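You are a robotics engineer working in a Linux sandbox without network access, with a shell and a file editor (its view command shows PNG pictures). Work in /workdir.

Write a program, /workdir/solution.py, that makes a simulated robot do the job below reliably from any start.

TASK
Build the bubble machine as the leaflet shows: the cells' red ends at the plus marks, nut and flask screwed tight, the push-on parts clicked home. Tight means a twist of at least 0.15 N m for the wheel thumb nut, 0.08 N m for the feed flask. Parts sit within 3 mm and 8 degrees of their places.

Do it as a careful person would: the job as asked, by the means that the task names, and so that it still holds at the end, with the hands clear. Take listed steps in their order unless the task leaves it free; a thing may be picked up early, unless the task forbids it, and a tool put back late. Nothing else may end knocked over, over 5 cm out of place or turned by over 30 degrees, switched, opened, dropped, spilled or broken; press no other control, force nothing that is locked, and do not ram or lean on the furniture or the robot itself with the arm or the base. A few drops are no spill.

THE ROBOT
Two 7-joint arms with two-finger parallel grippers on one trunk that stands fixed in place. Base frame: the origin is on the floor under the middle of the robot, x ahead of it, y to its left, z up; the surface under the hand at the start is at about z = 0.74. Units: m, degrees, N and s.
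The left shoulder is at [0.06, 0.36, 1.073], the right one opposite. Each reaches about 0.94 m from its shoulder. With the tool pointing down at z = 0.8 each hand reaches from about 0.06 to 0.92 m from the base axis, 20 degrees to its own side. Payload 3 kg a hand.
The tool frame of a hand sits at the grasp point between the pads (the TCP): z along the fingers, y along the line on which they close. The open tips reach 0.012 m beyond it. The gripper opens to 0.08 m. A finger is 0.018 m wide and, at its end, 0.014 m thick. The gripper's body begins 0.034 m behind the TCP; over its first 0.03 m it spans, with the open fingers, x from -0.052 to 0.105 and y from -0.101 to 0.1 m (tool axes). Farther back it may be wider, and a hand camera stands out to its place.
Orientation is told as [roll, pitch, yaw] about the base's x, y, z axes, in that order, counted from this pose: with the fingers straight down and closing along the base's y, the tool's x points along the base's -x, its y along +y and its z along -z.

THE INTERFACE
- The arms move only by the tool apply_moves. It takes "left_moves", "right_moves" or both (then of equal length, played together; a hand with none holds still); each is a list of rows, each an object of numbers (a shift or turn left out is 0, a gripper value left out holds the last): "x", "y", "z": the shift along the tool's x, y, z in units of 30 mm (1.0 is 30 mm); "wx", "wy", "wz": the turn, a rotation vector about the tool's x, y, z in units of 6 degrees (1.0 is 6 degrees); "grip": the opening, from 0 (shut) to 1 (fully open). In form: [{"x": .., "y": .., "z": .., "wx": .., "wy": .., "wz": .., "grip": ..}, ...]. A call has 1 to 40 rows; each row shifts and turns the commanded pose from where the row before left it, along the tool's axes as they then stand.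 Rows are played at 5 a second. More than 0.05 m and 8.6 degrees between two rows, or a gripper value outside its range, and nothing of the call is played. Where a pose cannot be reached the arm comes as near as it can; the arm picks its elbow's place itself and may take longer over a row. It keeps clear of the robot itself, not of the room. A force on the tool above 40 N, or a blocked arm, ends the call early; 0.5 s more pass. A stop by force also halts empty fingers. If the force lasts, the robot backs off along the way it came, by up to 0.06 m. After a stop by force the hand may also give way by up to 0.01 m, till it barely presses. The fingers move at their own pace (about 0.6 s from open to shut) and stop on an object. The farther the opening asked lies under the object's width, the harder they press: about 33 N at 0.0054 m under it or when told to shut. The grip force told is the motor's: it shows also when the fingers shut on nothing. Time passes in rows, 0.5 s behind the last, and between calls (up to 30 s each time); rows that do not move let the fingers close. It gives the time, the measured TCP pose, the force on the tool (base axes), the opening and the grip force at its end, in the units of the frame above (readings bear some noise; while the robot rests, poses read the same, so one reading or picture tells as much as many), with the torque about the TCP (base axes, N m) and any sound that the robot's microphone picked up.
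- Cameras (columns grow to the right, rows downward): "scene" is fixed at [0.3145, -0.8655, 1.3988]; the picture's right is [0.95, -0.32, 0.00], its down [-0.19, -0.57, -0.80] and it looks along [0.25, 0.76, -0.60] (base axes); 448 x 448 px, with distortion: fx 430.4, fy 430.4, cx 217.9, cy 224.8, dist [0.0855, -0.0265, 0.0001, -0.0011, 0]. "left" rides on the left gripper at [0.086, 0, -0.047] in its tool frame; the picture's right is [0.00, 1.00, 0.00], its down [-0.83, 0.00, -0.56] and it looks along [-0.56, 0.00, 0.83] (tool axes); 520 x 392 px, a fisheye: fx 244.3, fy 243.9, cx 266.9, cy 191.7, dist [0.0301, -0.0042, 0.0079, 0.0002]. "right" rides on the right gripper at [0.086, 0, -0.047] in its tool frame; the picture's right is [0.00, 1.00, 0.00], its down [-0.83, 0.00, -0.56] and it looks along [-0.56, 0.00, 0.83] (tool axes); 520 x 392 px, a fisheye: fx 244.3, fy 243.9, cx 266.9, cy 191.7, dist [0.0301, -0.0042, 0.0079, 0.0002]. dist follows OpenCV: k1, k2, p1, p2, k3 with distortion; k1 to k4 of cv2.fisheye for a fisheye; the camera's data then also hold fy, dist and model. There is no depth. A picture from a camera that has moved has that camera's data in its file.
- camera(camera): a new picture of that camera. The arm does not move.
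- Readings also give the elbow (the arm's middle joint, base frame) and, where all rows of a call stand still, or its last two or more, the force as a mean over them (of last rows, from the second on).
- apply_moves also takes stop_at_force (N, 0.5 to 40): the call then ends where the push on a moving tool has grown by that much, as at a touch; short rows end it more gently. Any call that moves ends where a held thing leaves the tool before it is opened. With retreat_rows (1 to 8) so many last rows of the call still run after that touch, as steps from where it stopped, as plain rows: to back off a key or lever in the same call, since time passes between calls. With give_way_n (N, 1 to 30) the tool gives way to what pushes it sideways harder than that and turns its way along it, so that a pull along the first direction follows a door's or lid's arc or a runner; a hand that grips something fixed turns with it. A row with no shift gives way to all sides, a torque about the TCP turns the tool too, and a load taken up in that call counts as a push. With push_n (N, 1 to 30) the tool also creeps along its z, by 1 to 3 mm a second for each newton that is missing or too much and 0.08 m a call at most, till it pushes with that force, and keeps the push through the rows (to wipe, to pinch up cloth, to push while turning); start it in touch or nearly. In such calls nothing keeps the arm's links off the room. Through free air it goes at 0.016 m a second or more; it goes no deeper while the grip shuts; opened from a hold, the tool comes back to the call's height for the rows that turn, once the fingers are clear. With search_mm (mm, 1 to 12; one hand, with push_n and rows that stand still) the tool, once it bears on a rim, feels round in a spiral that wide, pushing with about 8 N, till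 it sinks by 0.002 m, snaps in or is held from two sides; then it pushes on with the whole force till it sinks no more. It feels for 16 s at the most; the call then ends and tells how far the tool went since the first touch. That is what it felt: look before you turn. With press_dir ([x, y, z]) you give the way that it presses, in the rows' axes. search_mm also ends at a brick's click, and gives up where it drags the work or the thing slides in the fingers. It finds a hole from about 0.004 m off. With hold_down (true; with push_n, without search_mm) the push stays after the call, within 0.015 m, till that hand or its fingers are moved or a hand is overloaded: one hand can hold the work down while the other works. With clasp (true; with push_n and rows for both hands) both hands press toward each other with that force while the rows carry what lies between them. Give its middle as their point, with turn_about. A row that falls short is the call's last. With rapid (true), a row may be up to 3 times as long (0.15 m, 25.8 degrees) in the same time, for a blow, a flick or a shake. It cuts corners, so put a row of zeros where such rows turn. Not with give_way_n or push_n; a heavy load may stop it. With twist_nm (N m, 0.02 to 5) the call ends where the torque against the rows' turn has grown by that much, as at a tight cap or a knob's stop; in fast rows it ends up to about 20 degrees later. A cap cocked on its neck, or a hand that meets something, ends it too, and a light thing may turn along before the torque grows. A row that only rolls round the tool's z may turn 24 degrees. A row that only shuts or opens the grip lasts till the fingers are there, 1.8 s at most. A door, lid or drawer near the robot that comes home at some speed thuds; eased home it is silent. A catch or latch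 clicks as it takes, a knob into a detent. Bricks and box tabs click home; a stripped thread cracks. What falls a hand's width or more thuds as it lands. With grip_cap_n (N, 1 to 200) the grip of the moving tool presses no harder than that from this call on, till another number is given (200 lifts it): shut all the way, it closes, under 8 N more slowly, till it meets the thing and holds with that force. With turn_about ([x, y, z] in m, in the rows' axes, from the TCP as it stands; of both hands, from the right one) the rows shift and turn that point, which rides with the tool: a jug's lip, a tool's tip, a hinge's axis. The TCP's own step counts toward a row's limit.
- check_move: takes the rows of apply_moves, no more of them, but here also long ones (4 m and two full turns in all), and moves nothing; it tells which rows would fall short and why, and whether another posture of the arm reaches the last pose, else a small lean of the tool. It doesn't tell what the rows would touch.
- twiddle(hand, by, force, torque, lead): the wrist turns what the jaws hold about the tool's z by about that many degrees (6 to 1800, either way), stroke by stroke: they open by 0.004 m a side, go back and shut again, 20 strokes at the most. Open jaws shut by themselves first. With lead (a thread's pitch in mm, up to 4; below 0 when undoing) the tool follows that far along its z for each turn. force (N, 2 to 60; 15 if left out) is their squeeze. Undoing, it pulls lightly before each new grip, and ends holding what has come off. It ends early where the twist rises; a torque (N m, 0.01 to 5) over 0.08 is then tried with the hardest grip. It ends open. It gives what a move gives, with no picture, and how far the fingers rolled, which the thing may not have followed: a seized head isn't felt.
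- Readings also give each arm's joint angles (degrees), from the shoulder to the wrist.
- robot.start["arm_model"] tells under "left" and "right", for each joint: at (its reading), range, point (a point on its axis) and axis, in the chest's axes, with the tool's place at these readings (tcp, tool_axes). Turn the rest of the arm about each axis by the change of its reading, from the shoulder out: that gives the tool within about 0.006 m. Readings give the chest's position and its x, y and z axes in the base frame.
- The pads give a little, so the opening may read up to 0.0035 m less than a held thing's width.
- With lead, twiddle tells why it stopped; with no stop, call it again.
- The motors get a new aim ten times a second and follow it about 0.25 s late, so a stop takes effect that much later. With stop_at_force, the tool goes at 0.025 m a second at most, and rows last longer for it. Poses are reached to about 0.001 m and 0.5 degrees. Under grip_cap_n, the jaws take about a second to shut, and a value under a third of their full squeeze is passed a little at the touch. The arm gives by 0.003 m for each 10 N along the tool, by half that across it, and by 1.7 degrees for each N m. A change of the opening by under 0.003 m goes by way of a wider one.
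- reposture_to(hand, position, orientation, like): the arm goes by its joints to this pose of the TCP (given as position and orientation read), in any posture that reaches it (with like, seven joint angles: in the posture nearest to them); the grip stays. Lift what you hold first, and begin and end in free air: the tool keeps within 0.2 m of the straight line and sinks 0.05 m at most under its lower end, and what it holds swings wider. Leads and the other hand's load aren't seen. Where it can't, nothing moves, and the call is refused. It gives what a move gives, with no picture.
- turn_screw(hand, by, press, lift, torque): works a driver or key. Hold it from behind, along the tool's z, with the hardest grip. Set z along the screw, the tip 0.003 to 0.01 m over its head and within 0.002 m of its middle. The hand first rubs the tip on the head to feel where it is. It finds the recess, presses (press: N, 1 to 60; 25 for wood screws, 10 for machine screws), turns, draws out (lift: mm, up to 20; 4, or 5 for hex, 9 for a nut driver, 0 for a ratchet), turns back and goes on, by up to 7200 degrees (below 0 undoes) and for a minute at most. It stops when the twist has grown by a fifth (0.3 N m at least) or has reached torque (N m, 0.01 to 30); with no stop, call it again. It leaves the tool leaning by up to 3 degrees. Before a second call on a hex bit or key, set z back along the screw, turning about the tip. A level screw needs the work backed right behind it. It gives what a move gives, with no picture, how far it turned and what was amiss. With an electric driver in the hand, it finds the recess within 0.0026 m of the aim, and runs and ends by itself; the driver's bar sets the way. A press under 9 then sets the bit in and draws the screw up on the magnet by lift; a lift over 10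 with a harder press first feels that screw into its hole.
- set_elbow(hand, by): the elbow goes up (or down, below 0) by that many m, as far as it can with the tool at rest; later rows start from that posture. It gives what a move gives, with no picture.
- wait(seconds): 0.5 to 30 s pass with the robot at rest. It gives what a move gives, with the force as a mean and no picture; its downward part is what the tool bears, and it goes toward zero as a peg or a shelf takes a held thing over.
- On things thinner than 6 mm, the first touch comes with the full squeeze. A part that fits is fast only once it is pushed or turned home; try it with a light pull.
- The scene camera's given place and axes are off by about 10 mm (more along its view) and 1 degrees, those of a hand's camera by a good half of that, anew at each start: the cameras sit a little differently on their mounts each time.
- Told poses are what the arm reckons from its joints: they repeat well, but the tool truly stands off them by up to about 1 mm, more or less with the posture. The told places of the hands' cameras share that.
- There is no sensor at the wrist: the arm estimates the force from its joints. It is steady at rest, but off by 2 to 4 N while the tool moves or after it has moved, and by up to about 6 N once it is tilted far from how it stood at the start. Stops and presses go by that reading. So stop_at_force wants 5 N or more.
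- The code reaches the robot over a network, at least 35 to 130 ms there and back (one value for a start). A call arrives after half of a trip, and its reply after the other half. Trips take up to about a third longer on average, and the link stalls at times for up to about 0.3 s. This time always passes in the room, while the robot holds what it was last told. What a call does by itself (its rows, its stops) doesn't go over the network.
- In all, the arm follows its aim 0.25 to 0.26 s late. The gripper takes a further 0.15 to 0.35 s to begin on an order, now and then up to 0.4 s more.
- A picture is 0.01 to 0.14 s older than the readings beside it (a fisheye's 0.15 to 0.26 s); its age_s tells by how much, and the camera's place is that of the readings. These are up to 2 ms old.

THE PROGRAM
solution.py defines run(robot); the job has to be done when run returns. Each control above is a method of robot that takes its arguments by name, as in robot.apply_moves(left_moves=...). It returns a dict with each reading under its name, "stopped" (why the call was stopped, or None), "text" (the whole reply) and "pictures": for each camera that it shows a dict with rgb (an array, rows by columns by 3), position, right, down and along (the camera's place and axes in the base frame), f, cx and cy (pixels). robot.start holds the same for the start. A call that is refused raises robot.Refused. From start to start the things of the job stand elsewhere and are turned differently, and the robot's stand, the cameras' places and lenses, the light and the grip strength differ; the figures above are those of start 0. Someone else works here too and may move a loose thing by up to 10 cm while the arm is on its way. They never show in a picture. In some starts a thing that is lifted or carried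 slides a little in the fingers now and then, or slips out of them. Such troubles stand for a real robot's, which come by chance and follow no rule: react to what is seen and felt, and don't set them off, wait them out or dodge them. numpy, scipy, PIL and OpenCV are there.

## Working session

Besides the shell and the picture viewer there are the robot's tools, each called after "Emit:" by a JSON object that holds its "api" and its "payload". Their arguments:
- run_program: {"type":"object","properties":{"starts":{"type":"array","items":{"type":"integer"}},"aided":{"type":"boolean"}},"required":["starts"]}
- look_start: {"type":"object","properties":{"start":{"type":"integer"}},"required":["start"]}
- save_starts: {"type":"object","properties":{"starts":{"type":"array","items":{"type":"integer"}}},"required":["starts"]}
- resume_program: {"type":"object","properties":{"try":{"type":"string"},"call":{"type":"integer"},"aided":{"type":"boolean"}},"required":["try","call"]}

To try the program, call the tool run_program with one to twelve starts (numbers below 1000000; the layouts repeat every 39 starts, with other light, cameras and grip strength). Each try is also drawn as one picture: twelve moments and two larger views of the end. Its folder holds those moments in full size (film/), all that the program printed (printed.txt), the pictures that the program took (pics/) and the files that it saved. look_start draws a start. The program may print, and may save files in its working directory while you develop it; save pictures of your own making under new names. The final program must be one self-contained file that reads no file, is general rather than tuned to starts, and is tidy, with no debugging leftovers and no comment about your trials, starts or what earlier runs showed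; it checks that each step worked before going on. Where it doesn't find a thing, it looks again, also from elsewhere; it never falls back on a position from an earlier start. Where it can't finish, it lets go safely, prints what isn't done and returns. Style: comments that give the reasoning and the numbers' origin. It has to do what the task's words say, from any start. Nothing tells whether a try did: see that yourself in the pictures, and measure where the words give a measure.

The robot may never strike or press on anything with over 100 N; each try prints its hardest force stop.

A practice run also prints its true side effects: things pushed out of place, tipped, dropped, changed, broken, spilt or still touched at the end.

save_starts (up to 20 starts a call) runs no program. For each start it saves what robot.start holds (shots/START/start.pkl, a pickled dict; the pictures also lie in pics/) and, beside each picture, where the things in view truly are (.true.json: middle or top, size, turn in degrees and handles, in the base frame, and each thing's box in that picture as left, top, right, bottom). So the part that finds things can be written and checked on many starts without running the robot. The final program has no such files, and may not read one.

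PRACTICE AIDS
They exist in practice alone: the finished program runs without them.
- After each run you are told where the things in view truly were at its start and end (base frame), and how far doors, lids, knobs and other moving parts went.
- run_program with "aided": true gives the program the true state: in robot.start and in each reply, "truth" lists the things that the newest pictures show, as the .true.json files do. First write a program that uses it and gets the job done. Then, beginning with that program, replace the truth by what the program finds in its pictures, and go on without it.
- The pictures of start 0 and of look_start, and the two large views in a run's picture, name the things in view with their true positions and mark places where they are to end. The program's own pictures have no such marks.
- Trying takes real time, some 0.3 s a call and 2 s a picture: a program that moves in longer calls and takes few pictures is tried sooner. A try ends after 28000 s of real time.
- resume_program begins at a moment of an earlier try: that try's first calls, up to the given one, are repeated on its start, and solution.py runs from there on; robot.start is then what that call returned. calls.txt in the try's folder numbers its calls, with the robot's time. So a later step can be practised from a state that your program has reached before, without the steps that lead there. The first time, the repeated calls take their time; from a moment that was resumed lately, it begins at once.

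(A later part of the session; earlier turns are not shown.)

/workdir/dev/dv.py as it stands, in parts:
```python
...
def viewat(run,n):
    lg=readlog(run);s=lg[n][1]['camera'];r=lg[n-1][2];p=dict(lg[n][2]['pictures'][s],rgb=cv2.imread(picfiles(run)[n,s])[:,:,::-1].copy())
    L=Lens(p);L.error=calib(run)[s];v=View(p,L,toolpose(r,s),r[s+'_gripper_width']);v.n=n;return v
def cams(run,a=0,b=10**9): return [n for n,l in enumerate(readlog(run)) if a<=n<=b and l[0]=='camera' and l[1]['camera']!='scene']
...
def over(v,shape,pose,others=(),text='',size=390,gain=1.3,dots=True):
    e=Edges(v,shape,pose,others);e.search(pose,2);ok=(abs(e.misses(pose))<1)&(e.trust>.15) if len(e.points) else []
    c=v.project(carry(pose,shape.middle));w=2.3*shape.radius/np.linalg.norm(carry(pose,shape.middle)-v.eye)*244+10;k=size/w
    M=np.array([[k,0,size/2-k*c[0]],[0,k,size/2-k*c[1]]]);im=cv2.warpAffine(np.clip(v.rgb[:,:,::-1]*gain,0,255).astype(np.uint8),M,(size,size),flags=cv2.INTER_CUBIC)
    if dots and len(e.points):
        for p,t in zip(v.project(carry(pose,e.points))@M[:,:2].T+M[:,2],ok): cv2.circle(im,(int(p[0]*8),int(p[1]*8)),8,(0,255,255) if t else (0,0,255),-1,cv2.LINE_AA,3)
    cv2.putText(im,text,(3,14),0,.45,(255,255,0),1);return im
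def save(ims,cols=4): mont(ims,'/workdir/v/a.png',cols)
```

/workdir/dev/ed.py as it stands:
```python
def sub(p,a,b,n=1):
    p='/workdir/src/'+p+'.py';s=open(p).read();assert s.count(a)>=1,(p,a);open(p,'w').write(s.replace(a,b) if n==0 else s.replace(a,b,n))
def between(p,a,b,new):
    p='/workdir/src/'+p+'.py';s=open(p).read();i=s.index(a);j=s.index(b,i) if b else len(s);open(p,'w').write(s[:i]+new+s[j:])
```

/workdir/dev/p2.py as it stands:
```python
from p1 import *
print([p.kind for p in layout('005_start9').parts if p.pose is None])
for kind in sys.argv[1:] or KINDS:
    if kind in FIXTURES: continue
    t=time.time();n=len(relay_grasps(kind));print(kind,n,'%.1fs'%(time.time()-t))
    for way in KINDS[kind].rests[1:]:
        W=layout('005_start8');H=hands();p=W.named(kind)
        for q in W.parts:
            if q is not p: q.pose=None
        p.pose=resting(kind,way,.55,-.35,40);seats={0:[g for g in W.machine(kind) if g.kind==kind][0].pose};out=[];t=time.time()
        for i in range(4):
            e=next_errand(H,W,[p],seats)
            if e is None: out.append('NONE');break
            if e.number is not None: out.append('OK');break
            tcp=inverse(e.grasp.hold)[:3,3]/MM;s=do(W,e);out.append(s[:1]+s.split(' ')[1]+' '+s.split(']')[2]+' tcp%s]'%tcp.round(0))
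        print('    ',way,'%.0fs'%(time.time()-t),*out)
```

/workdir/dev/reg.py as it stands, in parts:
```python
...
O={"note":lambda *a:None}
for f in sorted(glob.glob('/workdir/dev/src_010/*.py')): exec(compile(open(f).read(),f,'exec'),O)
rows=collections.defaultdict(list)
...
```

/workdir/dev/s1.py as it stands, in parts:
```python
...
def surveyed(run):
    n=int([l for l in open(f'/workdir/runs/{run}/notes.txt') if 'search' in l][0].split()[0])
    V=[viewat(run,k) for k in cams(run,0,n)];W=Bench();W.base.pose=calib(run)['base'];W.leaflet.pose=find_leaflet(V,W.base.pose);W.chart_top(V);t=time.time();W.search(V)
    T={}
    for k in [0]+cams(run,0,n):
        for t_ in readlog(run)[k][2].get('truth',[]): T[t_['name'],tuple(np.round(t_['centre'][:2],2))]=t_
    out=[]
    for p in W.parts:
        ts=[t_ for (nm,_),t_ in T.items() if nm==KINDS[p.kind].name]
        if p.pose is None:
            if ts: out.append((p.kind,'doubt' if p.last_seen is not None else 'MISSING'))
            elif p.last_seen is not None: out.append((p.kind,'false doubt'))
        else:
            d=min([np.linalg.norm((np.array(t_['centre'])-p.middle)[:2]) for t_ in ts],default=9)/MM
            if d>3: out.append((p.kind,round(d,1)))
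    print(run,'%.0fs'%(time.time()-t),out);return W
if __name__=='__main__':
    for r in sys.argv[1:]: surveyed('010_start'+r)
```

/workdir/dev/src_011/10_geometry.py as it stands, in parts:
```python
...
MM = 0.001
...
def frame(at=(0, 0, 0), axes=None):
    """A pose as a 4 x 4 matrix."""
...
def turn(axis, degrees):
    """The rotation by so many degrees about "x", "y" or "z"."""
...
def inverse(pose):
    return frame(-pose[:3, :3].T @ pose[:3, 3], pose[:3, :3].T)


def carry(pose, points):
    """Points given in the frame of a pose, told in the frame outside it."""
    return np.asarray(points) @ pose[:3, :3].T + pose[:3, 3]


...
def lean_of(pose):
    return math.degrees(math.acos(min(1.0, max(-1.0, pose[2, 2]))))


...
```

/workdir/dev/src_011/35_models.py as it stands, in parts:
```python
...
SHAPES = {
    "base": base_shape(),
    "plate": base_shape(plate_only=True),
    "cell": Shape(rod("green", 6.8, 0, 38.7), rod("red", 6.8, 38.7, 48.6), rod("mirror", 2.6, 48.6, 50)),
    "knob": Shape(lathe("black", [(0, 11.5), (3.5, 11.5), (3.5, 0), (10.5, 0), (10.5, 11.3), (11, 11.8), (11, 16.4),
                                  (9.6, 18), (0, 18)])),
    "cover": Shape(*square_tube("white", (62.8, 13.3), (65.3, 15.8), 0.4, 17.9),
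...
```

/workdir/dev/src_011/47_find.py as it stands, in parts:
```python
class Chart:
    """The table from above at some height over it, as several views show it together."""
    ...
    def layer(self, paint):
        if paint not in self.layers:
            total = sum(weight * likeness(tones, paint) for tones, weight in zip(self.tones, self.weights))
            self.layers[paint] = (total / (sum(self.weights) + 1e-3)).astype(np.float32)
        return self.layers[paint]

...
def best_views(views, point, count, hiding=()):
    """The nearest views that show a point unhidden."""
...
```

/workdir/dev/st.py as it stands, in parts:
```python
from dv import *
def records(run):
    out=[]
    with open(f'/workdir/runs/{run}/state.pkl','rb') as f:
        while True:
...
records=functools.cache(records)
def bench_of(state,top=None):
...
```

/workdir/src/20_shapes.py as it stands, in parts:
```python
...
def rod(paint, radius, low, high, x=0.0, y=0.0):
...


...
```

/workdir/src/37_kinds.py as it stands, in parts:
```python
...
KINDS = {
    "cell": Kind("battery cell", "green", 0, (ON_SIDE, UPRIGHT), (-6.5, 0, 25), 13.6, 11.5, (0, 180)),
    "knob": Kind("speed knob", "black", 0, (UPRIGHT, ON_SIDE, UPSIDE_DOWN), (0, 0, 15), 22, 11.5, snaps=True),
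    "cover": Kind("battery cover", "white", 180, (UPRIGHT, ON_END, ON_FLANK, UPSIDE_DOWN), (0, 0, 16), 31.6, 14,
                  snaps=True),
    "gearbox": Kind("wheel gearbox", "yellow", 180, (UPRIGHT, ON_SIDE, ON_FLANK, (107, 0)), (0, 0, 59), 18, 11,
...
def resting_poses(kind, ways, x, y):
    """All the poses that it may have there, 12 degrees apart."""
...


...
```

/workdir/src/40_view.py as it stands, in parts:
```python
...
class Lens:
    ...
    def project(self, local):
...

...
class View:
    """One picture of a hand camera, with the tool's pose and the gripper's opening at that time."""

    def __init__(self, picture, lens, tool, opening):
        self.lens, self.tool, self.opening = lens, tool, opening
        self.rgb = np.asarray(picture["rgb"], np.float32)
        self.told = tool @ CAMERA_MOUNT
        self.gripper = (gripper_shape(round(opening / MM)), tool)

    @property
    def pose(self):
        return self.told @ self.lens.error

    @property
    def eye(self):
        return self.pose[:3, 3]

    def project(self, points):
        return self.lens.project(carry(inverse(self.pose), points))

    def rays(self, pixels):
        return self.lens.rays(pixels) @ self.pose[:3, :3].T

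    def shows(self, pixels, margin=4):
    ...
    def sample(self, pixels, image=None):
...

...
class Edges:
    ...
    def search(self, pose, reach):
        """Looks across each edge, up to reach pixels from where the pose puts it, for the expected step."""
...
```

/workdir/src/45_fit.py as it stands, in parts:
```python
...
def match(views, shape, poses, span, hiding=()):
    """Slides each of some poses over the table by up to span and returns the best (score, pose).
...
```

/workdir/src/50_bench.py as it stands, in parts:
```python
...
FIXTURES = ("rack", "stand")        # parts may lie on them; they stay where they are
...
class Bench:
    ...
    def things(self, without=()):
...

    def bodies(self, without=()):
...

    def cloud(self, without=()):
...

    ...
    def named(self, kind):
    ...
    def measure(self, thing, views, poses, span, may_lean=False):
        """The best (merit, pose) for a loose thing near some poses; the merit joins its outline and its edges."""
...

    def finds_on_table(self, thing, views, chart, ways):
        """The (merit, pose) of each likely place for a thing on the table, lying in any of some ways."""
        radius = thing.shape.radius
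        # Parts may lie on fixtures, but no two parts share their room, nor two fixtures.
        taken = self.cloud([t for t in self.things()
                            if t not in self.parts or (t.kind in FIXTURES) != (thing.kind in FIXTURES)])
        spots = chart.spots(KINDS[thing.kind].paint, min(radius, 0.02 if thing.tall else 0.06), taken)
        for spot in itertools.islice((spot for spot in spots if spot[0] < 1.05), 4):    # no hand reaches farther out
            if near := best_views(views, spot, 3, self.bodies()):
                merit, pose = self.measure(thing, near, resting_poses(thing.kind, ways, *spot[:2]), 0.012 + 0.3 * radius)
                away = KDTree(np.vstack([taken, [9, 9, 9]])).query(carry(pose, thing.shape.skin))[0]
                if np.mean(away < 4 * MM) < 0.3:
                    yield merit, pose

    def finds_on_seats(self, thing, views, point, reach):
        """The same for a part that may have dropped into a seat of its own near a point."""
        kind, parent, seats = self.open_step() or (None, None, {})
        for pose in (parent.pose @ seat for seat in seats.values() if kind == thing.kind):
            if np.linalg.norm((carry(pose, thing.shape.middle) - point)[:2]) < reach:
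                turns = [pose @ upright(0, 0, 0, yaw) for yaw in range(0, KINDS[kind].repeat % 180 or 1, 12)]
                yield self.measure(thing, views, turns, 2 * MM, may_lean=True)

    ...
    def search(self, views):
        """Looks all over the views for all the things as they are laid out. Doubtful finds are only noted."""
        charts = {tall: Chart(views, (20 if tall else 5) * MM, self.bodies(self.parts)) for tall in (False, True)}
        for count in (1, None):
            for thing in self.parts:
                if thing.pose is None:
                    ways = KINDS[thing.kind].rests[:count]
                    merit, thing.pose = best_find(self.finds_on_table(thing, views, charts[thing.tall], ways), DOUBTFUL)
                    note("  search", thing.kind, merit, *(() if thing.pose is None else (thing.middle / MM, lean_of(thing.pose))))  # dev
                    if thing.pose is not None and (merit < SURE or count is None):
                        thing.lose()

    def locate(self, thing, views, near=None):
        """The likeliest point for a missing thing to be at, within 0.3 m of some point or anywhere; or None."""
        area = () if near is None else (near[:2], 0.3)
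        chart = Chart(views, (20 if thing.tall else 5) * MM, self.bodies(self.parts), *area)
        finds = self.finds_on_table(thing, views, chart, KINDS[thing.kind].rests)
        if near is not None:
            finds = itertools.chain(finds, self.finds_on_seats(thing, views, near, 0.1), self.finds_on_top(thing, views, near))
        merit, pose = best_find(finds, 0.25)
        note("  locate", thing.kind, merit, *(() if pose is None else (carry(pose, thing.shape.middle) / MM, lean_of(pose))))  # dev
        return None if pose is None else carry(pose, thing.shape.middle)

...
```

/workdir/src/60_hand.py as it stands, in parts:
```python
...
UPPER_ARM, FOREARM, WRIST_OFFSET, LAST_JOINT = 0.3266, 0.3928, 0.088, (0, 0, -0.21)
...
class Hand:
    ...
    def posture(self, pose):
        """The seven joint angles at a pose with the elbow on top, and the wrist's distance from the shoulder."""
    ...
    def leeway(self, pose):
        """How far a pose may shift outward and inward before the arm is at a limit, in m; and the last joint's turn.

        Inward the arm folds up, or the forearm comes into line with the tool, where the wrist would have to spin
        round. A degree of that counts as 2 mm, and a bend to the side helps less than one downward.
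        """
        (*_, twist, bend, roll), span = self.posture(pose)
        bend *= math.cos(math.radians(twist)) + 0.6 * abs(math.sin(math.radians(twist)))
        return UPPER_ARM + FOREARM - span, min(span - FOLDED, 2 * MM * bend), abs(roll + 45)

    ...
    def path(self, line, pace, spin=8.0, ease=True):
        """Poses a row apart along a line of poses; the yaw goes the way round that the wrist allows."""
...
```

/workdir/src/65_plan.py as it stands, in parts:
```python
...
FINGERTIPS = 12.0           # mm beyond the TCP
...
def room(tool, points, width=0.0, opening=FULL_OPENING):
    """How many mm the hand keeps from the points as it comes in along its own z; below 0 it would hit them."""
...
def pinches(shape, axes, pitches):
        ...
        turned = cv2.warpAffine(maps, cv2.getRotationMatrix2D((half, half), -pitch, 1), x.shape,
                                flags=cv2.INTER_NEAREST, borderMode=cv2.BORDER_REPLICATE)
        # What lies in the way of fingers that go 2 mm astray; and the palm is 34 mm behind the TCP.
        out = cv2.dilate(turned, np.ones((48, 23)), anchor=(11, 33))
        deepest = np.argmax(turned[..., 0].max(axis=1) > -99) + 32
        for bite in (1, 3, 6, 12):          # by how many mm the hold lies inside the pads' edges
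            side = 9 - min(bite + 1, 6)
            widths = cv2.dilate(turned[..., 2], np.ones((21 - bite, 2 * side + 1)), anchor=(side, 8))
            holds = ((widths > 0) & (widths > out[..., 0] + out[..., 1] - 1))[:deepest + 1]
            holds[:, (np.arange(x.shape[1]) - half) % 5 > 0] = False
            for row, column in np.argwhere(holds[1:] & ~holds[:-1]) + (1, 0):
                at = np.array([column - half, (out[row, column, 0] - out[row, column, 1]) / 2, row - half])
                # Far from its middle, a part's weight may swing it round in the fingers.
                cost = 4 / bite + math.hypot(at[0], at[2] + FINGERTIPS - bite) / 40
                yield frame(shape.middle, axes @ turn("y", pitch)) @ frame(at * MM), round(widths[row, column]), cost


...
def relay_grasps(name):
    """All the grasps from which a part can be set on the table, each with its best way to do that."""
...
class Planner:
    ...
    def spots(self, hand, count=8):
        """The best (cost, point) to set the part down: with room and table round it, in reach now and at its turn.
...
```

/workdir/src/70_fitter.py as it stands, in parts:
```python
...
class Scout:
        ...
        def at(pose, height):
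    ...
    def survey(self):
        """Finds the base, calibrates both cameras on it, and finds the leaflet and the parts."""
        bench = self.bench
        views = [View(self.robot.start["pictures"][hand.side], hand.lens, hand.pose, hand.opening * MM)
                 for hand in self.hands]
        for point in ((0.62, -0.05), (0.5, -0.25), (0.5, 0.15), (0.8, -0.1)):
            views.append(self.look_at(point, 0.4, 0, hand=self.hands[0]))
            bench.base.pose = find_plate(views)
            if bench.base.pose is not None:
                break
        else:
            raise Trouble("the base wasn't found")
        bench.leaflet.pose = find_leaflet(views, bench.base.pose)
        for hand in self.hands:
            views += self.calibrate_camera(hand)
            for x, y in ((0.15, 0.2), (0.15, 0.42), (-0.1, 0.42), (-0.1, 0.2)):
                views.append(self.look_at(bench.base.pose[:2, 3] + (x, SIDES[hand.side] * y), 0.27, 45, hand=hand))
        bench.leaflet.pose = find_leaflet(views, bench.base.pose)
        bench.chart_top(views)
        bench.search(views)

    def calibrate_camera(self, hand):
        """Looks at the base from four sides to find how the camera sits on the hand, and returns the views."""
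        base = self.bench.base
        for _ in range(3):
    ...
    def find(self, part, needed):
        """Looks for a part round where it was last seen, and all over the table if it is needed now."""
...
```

```bash
cd /workdir/dev; cat > /tmp/e2.py <<'E'
import sys;sys.path.insert(0,'/workdir/dev')
from ed import *
between('60_hand','        Inward the arm folds up','        return UPPER_ARM','''        Inward the arm folds up, or the forearm comes into line with the tool, where a tilt would spin the wrist round;
        an upright tool passes that by. A degree counts as 2 mm, and a bend to the side for less than one downward.
        """
        (*_, twist, bend, roll), span = self.posture(pose)
        bend *= math.cos(math.radians(twist)) + 0.6 * abs(math.sin(math.radians(twist)))
        bend += 2 * max(0, lean_of(pose) - 160)
''')
sub('65_plan','''                # Far from its middle, a part's weight may swing it round in the fingers.
                cost = 4 / bite + math.hypot(at[0], at[2] + FINGERTIPS - bite) / 40
                yield frame(shape.middle, axes @ turn("y", pitch)) @ frame(at * MM), round(widths[row, column]), cost
''','''                # Held far from its middle or by something thin, a part may swing round in the fingers.
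                width = round(widths[row, column])
                cost = 4 / bite + math.hypot(at[0], at[2] + FINGERTIPS - bite) / 40 + 6 / width
                yield frame(shape.middle, axes @ turn("y", pitch)) @ frame(at * MM), width, cost
''')
sub('65_plan','holds = ((widths > 0)','holds = ((widths > 2)')
E
python /tmp/e2.py
sed -i 's/^    H=\[Hand.__new__(Hand) for _ in .rl.\];H\[0\].side,H\[1\].side=.right.,.left.;return H/&/' st.py
cat > q3.py <<'E'
from st import *
# every pinch must leave the part itself room, and hold it
for k in ('wand','arm','cover','gearbox','cell','fan','dish','hub'):
    S=SHAPES[k];P=np.vstack([S.skin,S.crease_points]);g=relay_grasps(k)[::23]
    r=np.array([room(inverse(x.hold),P,x.width+3,x.width+8) for x in g])
    def touch(x):
        L=carry(x.hold,P)/MM;m=(abs(L[:,0])<10)&(L[:,2]<13)&(L[:,2]>-10);return max(abs(L[m,1].max(initial=-99)-x.width/2),abs(L[m,1].min(initial=99)+x.width/2))
    t=np.array([touch(x) for x in g]);print(k,np.percentile(r,[0,2,50]).round(1),np.percentile(t,[50,98,100]).round(1))
E
python q3.py; (timeout 550 python p2.py > /tmp/p2.txt 2>&1 &) ; timeout 550 python k3.py 2:203 5:143 17:511 17:542 5:109 24:567 12:488 5:468; cat /tmp/p2.txt
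```

```text
wand [0.6 1.2 1.4] [0.1 0.3 0.4]
arm [0.9 1.3 1.3] [0.2 0.2 0.6]
cover [1.2 1.2 1.2] [0.3 0.3 0.3]
gearbox [1.1 1.3 1.4] [0.1 0.2 0.2]
cell [1.2 1.2 1.2] [0.3 0.3 0.3]
fan [1.3 1.4 1.4] [0.1 0.1 0.1]
dish [1.4 1.4 1.4] [0.1 0.3 0.3]
hub [1.4 1.4 1.4] [0.1 0.1 0.1]
2:203 arm [559.  27. 766.] 0 stray True endings 2
    right takes 350 [(np.float64(0.8), []), (np.float64(0.8), []), (np.float64(0.8), []), (np.float64(0.8), [])] spots [(np.float64(1.0), [0.54, -0.45]), (np.float64(1.1), [0.78, -0.45])]
    left takes 359 [(np.float64(0.6), []), (np.float64(0.6), []), (np.float64(0.6), []), (np.float64(0.7), [])] spots [(np.float64(0.6), [0.54, 0.3]), (np.float64(0.7), [0.54, 0.36])]
    arm relay l 4.0+3.6 room 24.1 tilt 12>12 w29 tcp[51. -0. 26.] lean 0>0 to [0.55 0.27] blk [] []
    arm relay r 3.9+3.9 room 24.1 tilt 12>12 w29 tcp[51. -0. 26.] lean 0>0 to [ 0.75 -0.46] blk [] []
   => arm relay l 4.0+3.6 room 24.1 tilt 12>12 w29 tcp[51. -0. 26.] lean 0>0 to [0.55 0.27] blk [] [] 52s
5:143 arm [517.  -2. 767.] 0 stray True endings 2
    right takes 640 [(np.float64(0.3), []), (np.float64(0.3), []), (np.float64(0.3), []), (np.float64(0.3), [])] spots [(np.float64(0.8), [0.75, -0.3]), (np.float64(0.9), [0.75, -0.36])]
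    left takes 566 [(np.float64(0.3), []), (np.float64(0.3), []), (np.float64(0.3), []), (np.float64(0.3), [])] spots [(np.float64(0.8), [0.69, 0.38]), (np.float64(0.8), [0.75, 0.34])]
    arm relay r 3.4+3.6 room 12.5 tilt 4>4 w29 tcp[47. -3. 25.] lean 0>0 to [ 0.72 -0.31] blk [] []
    arm relay r 3.5+4.0 room 13.8 tilt 12>12 w29 tcp[52.  0. 25.] lean 0>0 to [ 0.75 -0.39] blk [] []
   => arm relay r 3.4+3.6 room 12.5 tilt 4>4 w29 tcp[47. -3. 25.] lean 0>0 to [ 0.72 -0.31] blk [] [] 27s
17:511 wand [542. -33. 772.] 25 stray True endings 20
    right takes 240 [(np.float64(0.9), []), (np.float64(0.9), []), (np.float64(1.0), []), (np.float64(1.0), [])] spots [(np.float64(0.5), [0.5, -0.3]), (np.float64(0.9), [0.57, -0.36])]
    left takes 277 [(np.float64(0.7), []), (np.float64(0.8), []), (np.float64(0.8), []), (np.float64(0.9), [])] spots [(np.float64(1.0), [0.74, 0.4]), (np.float64(1.0), [0.69, 0.44])]
    wand relay r 3.5+1.5 room 17.8 tilt 6>20 w14 tcp[  0. -11.  21.] lean 0>0 to [ 0.51 -0.32] blk [] []
    wand relay r 3.3+1.7 room 17.8 tilt 6>20 w14 tcp[  0. -11.  21.] lean 0>0 to [ 0.77 -0.39] blk [] []
   => wand relay r 3.5+1.5 room 17.8 tilt 6>20 w14 tcp[  0. -11.  21.] lean 0>0 to [ 0.51 -0.32] blk [] [] 25s
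17:542 fan [424. 409. 753.] 131 stray False endings 8
    right takes 0 [] spots [(np.float64(1.4), [0.5, -0.29]), (np.float64(1.6), [0.57, -0.36])]
    left takes 1 [(np.float64(2.2), [])] spots [(np.float64(0.2), [0.5, 0.45]), (np.float64(0.3), [0.51, 0.51])]
    fan relay l 12.6+1.1 room 45.0 tilt 15>56 w15 tcp[13.  4. 22.] lean 60>0 to [0.49 0.45] blk [] []
   => fan relay l 12.6+1.1 room 45.0 tilt 15>56 w15 tcp[13.  4. 22.] lean 60>0 to [0.49 0.45] blk [] [] 1s
5:109 fan [579. 380. 752.] 180 stray False endings 8
    right takes 0 [] spots [(np.float64(1.4), [0.74, -0.3]), (np.float64(1.5), [0.8, -0.32])]
    left takes 0 [] spots [(np.float64(0.1), [0.63, 0.38]), (np.float64(0.1), [0.58, 0.44])]
   => NONE 0s
24:567 duct [768.  39. 769.] 90 stray False endings 2
    right takes 235 [(np.float64(1.3), []), (np.float64(1.3), []), (np.float64(1.3), []), (np.float64(1.3), [])] spots [(np.float64(1.0), [0.64, -0.42]), (np.float64(1.0), [0.69, -0.46])]
    left takes 178 [(np.float64(1.2), []), (np.float64(1.2), []), (np.float64(1.3), []), (np.float64(1.3), [])] spots [(np.float64(1.3), [0.74, 0.68]), (np.float64(1.4), [0.76, 0.62])]
    duct relay r 9.3+2.2 room 4.5 tilt 33>55 w56 tcp[-11.   0.  51.] lean 21>0 to [ 0.8  -0.48] blk [] []
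    duct relay r 13.9+2.0 room 4.0 tilt 42>39 w56 tcp[-17.   0.  21.] lean 21>0 to [ 0.8  -0.48] blk [] []
   => duct relay r 9.3+2.2 room 4.5 tilt 33>55 w56 tcp[-11.   0.  51.] lean 21>0 to [ 0.8  -0.48] blk [] [] 17s
12:488 gearbox [838. 197. 752.] 91 stray False endings 12
    right takes 0 [] spots [(np.float64(1.2), [0.76, -0.33]), (np.float64(1.3), [0.8, -0.4])]
    left takes 155 [(np.float64(0.6), []), (np.float64(0.7), []), (np.float64(0.7), []), (np.float64(0.7), [])] spots [(np.float64(0.1), [0.8, 0.22]), (np.float64(0.2), [0.8, 0.29])]
    gearbox relay l 6.2+1.7 room 45.0 tilt 34>60 w8 tcp[ 3. 10. 75.] lean 0>0 to [0.8 0.4] blk [] []
    gearbox relay l 7.7+1.7 room 45.0 tilt 34>60 w8 tcp[ -3. -10.  75.] lean 0>0 to [0.81 0.34] blk [] []
   => gearbox relay l 6.2+1.7 room 45.0 tilt 34>60 w8 tcp[ 3. 10. 75.] lean 0>0 to [0.8 0.4] blk [] [] 6s
5:468 cell [479. -28. 766.] 90 stray True endings 4
    right takes 114 [(np.float64(2.4), []), (np.float64(3.0), []), (np.float64(3.2), []), (np.float64(3.6), [])] spots [(np.float64(0.5), [0.54, 0.21]), (np.float64(0.5), [0.48, 0.22])]
    left takes 103 [(np.float64(2.3), []), (np.float64(2.4), []), (np.float64(2.6), []), (np.float64(3.3), [])] spots [(np.float64(0.5), [0.54, 0.21]), (np.float64(0.5), [0.48, 0.22])]
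    cell relay r 8.2+2.7 room 6.2 tilt 22>22 w49 tcp[-19.  -2.  24.] lean 90>90 to [ 0.74 -0.33] blk [] []
    cell relay r 8.7+2.7 room 3.9 tilt 6>6 w49 tcp[-16.  -7.  24.] lean 90>90 to [ 0.74 -0.33] blk [] []
   => cell relay r 8.2+2.7 room 6.2 tilt 22>22 w49 tcp[-19.  -2.  24.] lean 90>90 to [ 0.74 -0.33] blk [] [] 30s
['motor']
cell 11118 3.5s
     (0, 0) 1s [r5+3  12>55 w13 67>90 tcp[-4.  0. 46.]] OK
knob 718 0.2s
     (90, 0) 1s [r5+3  54>30 w22 6>0 tcp[-7.  0. 19.]] OK
     (180, 0) 2s [r25+23  24>53 w21 103>90 tcp[3. 0. 2.]] [r4+2  14>56 w22 20>0 tcp[ 8.  0. 16.]] OK
cover 6664 1.7s
     (90, 180) 1s [r4+5  54>36 w32 0>0 tcp[-5.  0. 26.]] OK
     (90, 90) 2s [r24+22  36>54 w19 90>90 tcp[-12.  17.  10.]] [r4+5  54>36 w32 0>0 tcp[-5.  0. 26.]] OK
     (180, 0) 1s [r9+5  56>55 w32 69>0 tcp[-26.   0.  -1.]] OK
gearbox 11150 1.4s
     (90, 0) 1s [r3+1  38>52 w18 0>0 tcp[-0.  0. 59.]] OK
     (90, 90) 1s [r3+1  46>44 w36 0>0 tcp[-0. -9. 41.]] OK
     (107, 0) 1s [r4+1  55>52 w18 0>0 tcp[-8.  0. 58.]] OK
motor 1120 0.1s
     (90, 0) 1s [r4+1  54>36 w24 0>0 tcp[-6.  0. 28.]] OK
fan 755 0.2s
     (129, 20) 0s NONE
dish 1106 0.2s
     (90, 0) 1s [r3+2  54>36 w52 0>0 tcp[-3.  0. 26.]] OK
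     (180, 0) 2s [r23+21  32>58 w52 90>90 tcp[6. 0. 3.]] [r3+2  40>52 w52 0>0 tcp[ 6.  0. 18.]] OK
duct 1448 0.2s
     (90, 0) 1s [r3+1  46>44 w56 0>0 tcp[-6.  0. 42.]] OK
     (180, 0) 3s [r23+21  32>58 w56 90>90 tcp[ 7.  0. 17.]] [r2+1  33>60 w56 0>0 tcp[ 5.  0. 31.]] OK
wick 1484 0.2s
     (90, 0) 1s [r3+2  46>44 w26 0>0 tcp[-5.  0. 46.]] OK
hub 387 0.2s
     (180, 0) 0s NONE
wand 12965 1.9s
     (90, 180) 1s [r5+1  46>28 w33 16>0 tcp[39. -0.  5.]] OK
     (90, 101) 1s [r6+1  32>31 w67 29>0 tcp[27. 13.  3.]] OK
     (90, -101) 1s [r7+1  35>28 w33 32>0 tcp[ 50. -11.   2.]] OK
     (169, 0) 1s [r9+2  53>52 w14 64>0 tcp[-3.  0. -2.]] OK
nut 824 0.1s
     (180, 0) 6s [r21+41  0>0 w59 180>180 tcp[0. 0. 0.]] [r21+41  0>0 w59 180>180 tcp[0. 0. 0.]] [r21+41  0>0 w59 180>180 tcp[0. 0. 0.]] [r21+41  0>0 w59 180>180 tcp[0. 0. 0.]]
arm 13358 3.2s
     (90, 180) 1s [r5+4  59>36 w29 0>0 tcp[51.  0. 26.]] OK
     (90, 96) 1s [r8+6  47>32 w29 12>0 tcp[54.  9. 24.]] OK
     (90, -96) 1s [r8+4  47>32 w29 12>0 tcp[54. -9. 24.]] OK
     (180, 0) 1s [r10+4  56>55 w18 69>0 tcp[-1. -0. -6.]] OK
flask 1376 0.2s
     (90, 0) 1s [r3+1  46>44 w34 0>0 tcp[-4.  0. 41.]] OK
     (180, 0) 3s [r23+22  32>58 w34 90>90 tcp[ 6.  0. 20.]] [r3+1  30>60 w34 0>0 tcp[ 3.  0. 32.]] OK
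```

```bash
cd /workdir/dev; (timeout 570 python p1.py > /tmp/p1.txt 2>&1 &); cat > s3.py <<'E'
from s1 import *
run=sys.argv[1];kind=sys.argv[2]
n=int([l for l in open(f'/workdir/runs/{run}/notes.txt') if 'search' in l][0].split()[0])
V=[viewat(run,k) for k in cams(run,0,n)]
st=[x for x in records(run)][0][2]['state'];W=bench_of(st);t=W.named(kind);t.pose=None
ch=Chart(V,(20 if t.tall else 5)*MM,W.bodies(W.parts))
taken=W.cloud([x for x in W.things() if x not in W.parts or x.kind not in FIXTURES])
S=list(itertools.islice(ch.spots(KINDS[kind].paint,min(t.shape.radius,.02 if t.tall else .06),taken),10));print(np.round(S,3))
im=np.dstack([ch.layer(KINDS[kind].paint),ch.layer('table'),ch.layer(KINDS[kind].paint)])[::-1,::-1]
cv2.imwrite('/workdir/v/a.png',cv2.resize(np.clip(im*255,0,255).astype(np.uint8),None,fx=3,fy=3,interpolation=0))
E
python s3.py 011_start10 knob
```

```text
Traceback (most recent call last):
  File "/workdir/dev/s3.py", line 5, in <module>
    st=[x for x in records(run)][0][2]['state'];W=bench_of(st);t=W.named(kind);t.pose=None
                   ^^^^^^^
NameError: name 'records' is not defined
```

View /workdir/v/a.png

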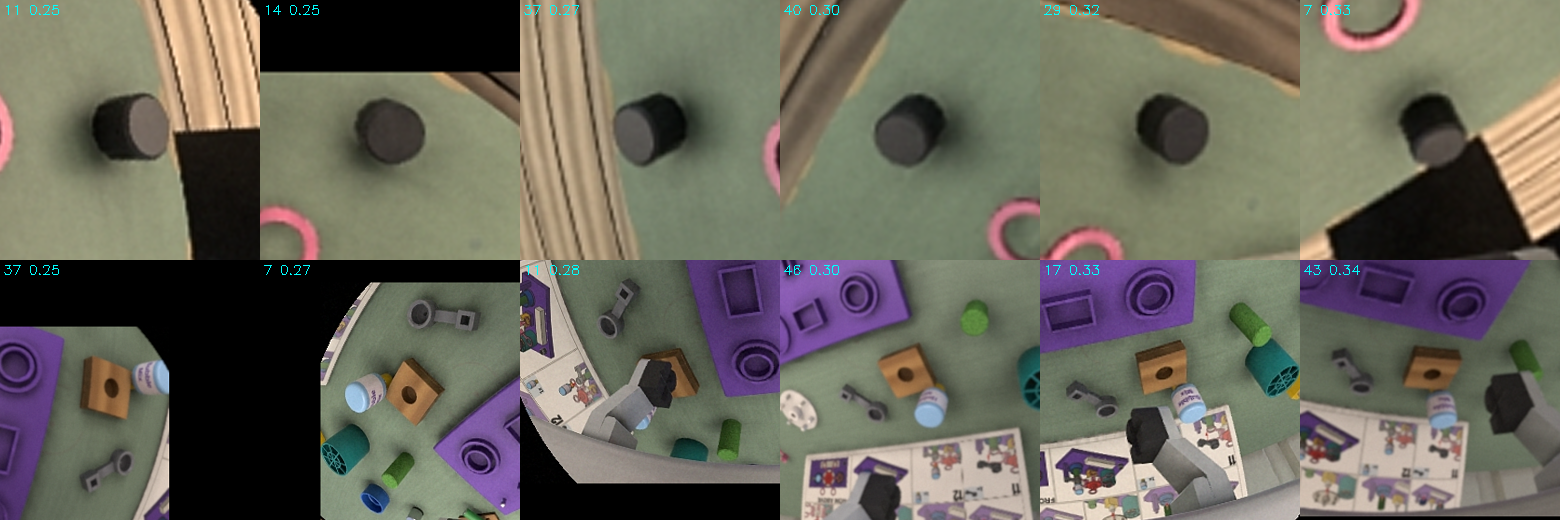

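```bash
cd /workdir/dev; sed -i 's/^from s1 import \*/from s1 import *\nfrom st import records,bench_of/' s3.py; python s3.py 011_start10 knob
```

```text
[[ 0.695 -0.155  0.745]
 [ 0.395 -0.13   0.745]
 [ 1.09  -0.205  0.745]
 [ 1.05   0.065  0.745]
 [ 0.56   0.625  0.745]
 [ 0.44   0.34   0.745]
 [-0.15  -0.585  0.745]
 [ 0.885  0.1    0.745]
 [-0.135 -0.575  0.745]
 [-0.1   -0.555  0.745]]
```

View /workdir/v/a.png

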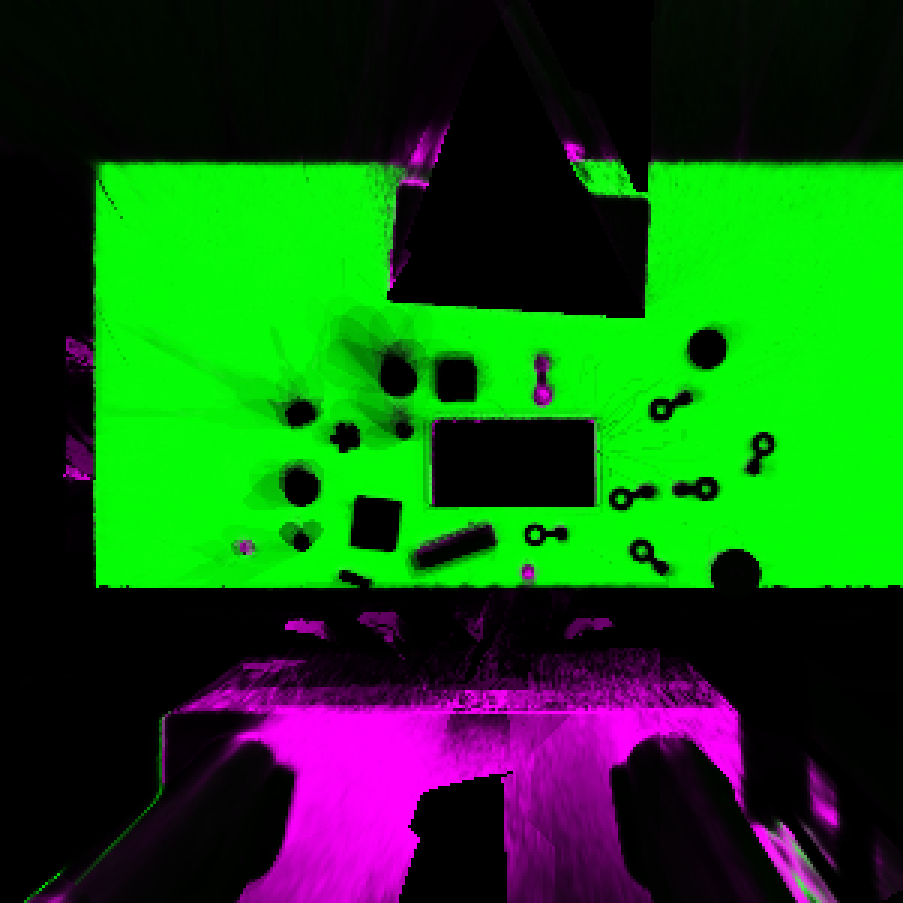

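```bash
cd /workdir/dev; grep -h "search\|locate" ../runs/011_start10/notes.txt | head -34 | tail -16; grep -h "search\|locate" ../runs/011_start17/notes.txt | grep flask; cat >> s3.py <<'E'
ims=[]
for spot in S[:int(sys.argv[3])]:
    near=best_views(V,spot,3,W.bodies());P=resting_poses(kind,KINDS[kind].rests[:1],*spot[:2])
    sc,p=match(near,t.shape,P,.012+.3*t.shape.radius,W.bodies());m,q=W.measure(t,near,P,.012+.3*t.shape.radius);print(spot,[v.n for v in near],sc,m,carry(q,t.shape.middle))
    for v in near:
        ims.append(over(v,t.shape,q,W.bodies(),f'{v.n} {match([v],t.shape,[p],.002,W.bodies())[0]:.2f}',size=260))
        c=v.project(carry(q,t.shape.middle));print(v.n,[np.round(v.sample(v.project(carry(q,np.array([[0,0,z]]))),v.tones)[0],2) for z in (t.shape.high[2],t.shape.high[2]/2)])
save(ims,6)
E
python s3.py 011_start10 knob 2; cp ../v/a.png ../v/b.png; python s3.py 011_start17 flask 2
```

```text
 55   search cell 0.63 [502.8 123.3 752.8] 90.00
 55   search arm 0.80 [715.1 -151.2 748.0] 0.00
 55   search knob 0.53 [-131.3 -572.2 749.0] 0.00
 55   search motor 0.51 [433.8 338.7 759.5] 0.00
 55   search knob 0.56 [-136.6 -573.3 751.0] 90.00
 55   search motor 0.51 [433.8 338.7 759.5] 0.00
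 62   locate knob 0.25
 72   locate knob 0.46 [-287.5 -556.4 753.8] 50.81
 90   locate motor 0.65 [537.8 605.1 752.0] 90.00
113   locate motor 0.58 [433.8 338.6 759.5] 0.00
152   locate arm 0.79 [794.2 -572.9 748.0] 0.00
185   locate motor 0.46 [527.8 349.7 760.3] 9.99
204   locate motor 0.39 [400.5 156.5 882.6] 88.36
234   locate flask 0.83 [590.0 364.5 757.2] 87.57
281   locate wand 0.89 [611.7 -629.0 746.9] 0.00
312   locate cell 0.84 [587.0 345.4 746.8] 90.00
 55   search flask 0.40
 55   search flask 0.40
[[ 0.695 -0.155  0.745]
 [ 0.395 -0.13   0.745]
 [ 1.09  -0.205  0.745]
 [ 1.05   0.065  0.745]
 [ 0.56   0.625  0.745]
 [ 0.44   0.34   0.745]
 [-0.15  -0.585  0.745]
 [ 0.885  0.1    0.745]
 [-0.135 -0.575  0.745]
 [-0.1   -0.555  0.745]]
[ 0.695 -0.155  0.745] [7, 11, 33] 0.6198361122002036 0.6747678949448452 [ 0.69087429 -0.1516277   0.749     ]
7 [array([-0.67, -0.77, -0.67], dtype=float32), array([-0.95, -1.01, -0.99], dtype=float32)]
11 [array([-0.59, -0.71, -0.59], dtype=float32), array([-0.92, -1.06, -0.93], dtype=float32)]
33 [array([-0.63, -0.72, -0.6 ], dtype=float32), array([-1.33, -1.47, -1.32], dtype=float32)]
[ 0.395 -0.13   0.745] [11, 14, 37] 0.30727341225197363 0.5081465846310952 [ 0.39818698 -0.12806413  0.749     ]
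11 [array([-0.01, -0.13, -0.01], dtype=float32), array([-0.07, -0.19, -0.06], dtype=float32)]
14 [array([-0.61, -0.72, -0.6 ], dtype=float32), array([-0.59, -0.71, -0.57], dtype=float32)]
37 [array([-0.11, -0.22, -0.09], dtype=float32), array([-0.19, -0.3 , -0.16], dtype=float32)]
[[0.76  0.17  0.76 ]
 [0.785 0.135 0.76 ]
 [0.685 0.34  0.76 ]
 [0.765 0.095 0.76 ]
 [0.785 0.165 0.76 ]
 [0.68  0.365 0.76 ]
 [0.755 0.145 0.76 ]
 [0.665 0.31  0.76 ]
 [0.63  0.355 0.76 ]
 [0.655 0.375 0.76 ]]
[0.76 0.17 0.76] [46, 7, 49] -0.28057372956852644 0.0 [0.73640512 0.14640512 0.77      ]
46 [array([-0.04, -0.07,  0.04], dtype=float32), array([-0.3 , -0.3 , -0.32], dtype=float32)]
7 [array([-0.18, -0.18, -0.19], dtype=float32), array([0.17, 0.27, 0.58], dtype=float32)]
49 [array([0.07, 0.1 , 0.42], dtype=float32), array([-0.18, -0.19, -0.09], dtype=float32)]
[0.785 0.135 0.76 ] [7, 46, 17] -0.018521040839117927 0.0 [0.76140512 0.12630715 0.77      ]
7 [array([0.06, 0.07, 0.08], dtype=float32), array([0.31, 0.19, 0.31], dtype=float32)]
46 [array([0.04, 0.05, 0.07], dtype=float32), array([0.23, 0.35, 0.67], dtype=float32)]
17 [array([ 0.17, -0.07,  0.27], dtype=float32), array([0.22, 0.22, 0.52], dtype=float32)]
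```

View /workdir/v/b.png

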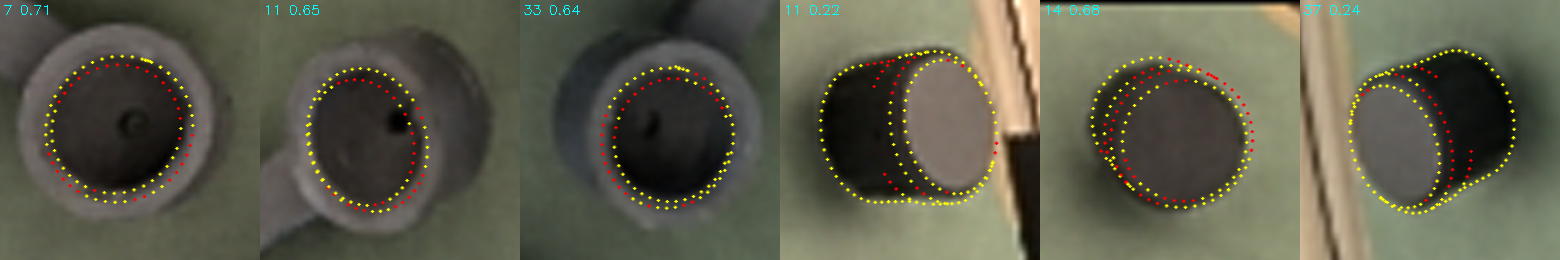

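View /workdir/v/a.png

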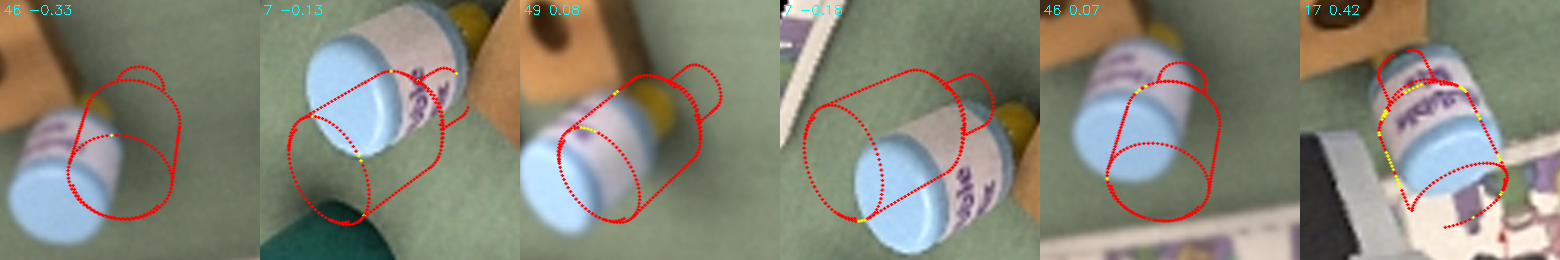

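```bash
cd /workdir/dev; cat > /tmp/e3.py <<'E'
import sys;sys.path.insert(0,'/workdir/dev')
from ed import *
sub('30_paints','''    "sky":''','''    "sheen": (-0.53, -0.64, -0.5, 1.0, 0.65),         # a smooth black face, which may catch a lamp
    "sky":''')
sub('35_models','''(9.6, 18), (0, 18)])),''','''(9.6, 18), (0, 18)]), rod("sheen", 9.6, 18, 18.05)),''')
between('50_bench','    @property\n    def tall','    @property\n    def loose','''    @property
    def levels(self):
        """The heights over the table at which its paint shows best; the label covers most of the flask's side."""
        tall = self.shape.high[2] > 24.5 * MM and self.kind != "cell"
        return (55 * MM, 20 * MM) if self.kind == "flask" else (20 * MM,) if tall else (5 * MM,)

''')
between('50_bench','    def finds_on_table','    def finds_on_seats','''    def charts(self, views, *area):
        """A function that gives the chart at a height, drawing each only once."""
        hiding = self.bodies(self.parts)
        return functools.cache(lambda height: Chart(views, height, hiding, *area))

    def finds_on_table(self, thing, views, charts, ways):
        """The (merit, pose) of each likely place for a thing on the table, lying in any of some ways."""
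        radius = thing.shape.radius
        # Parts may lie on fixtures, but no two parts share their room, nor two fixtures.
        taken = self.cloud([t for t in self.things()
                            if t not in self.parts or (t.kind in FIXTURES) != (thing.kind in FIXTURES)])
        for level in thing.levels:
            spots = charts(level).spots(KINDS[thing.kind].paint, min(radius, 0.02 if level > 0.01 else 0.06), taken)
            # Nearer is the robot itself, and no hand reaches farther out.
            for spot in itertools.islice((spot for spot in spots if 0.15 < spot[0] < 1.05), 4):
                if near := best_views(views, spot, 3, self.bodies()):
                    poses = resting_poses(thing.kind, ways, *spot[:2])
                    merit, pose = self.measure(thing, near, poses, 0.012 + 0.3 * radius)
                    away = KDTree(np.vstack([taken, [9, 9, 9]])).query(carry(pose, thing.shape.skin))[0]
                    if np.mean(away < 4 * MM) < 0.3:
                        yield merit, pose

''')
sub('50_bench','''        charts = {tall: Chart(views, (20 if tall else 5) * MM, self.bodies(self.parts)) for tall in (False, True)}
''','''        charts = self.charts(views)
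''')
sub('50_bench','charts[thing.tall], ways','charts, ways')
sub('50_bench','''        chart = Chart(views, (20 if thing.tall else 5) * MM, self.bodies(self.parts), *area)
        finds = self.finds_on_table(thing, views, chart, KINDS[thing.kind].rests)
''','''        finds = self.finds_on_table(thing, views, self.charts(views, *area), KINDS[thing.kind].rests)
''')
sub('70_fitter','''        bench.search(views)
''','''        bench.search(views)
        for part in bench.parts:            # till it is found, a part is in the way unawares
            if part.pose is None:
                self.find(part, needed=part.loose)
''')
E
python /tmp/e3.py; cat /tmp/p1.txt; sed -i "s/surveyed('010_start'+r)/surveyed(r)/; s/if d>3: out/if 3<d<8000: out/; s/            if ts: out.append/            if ts or p.loose: out.append/" s1.py; (timeout 550 python s1.py 011_start10 011_start2 011_start5 011_start7 011_start12 011_start13 010_start4 010_start25 > /tmp/s1a.txt 2>&1 &); timeout 550 python s1.py 011_start17 011_start15 011_start19 011_start22 011_start24 011_start27 009_start6 010_start26; sleep 5; cat /tmp/s1a.txt
```

```text
011_start17 43s []
011_start15 26s [('motor', 'doubt')]
011_start19 21s []
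011_start22 22s [('cover', np.float64(553.4))]
011_start24 26s []
011_start27 18s []
009_start6 33s [('motor', 'doubt')]
010_start26 21s []
```

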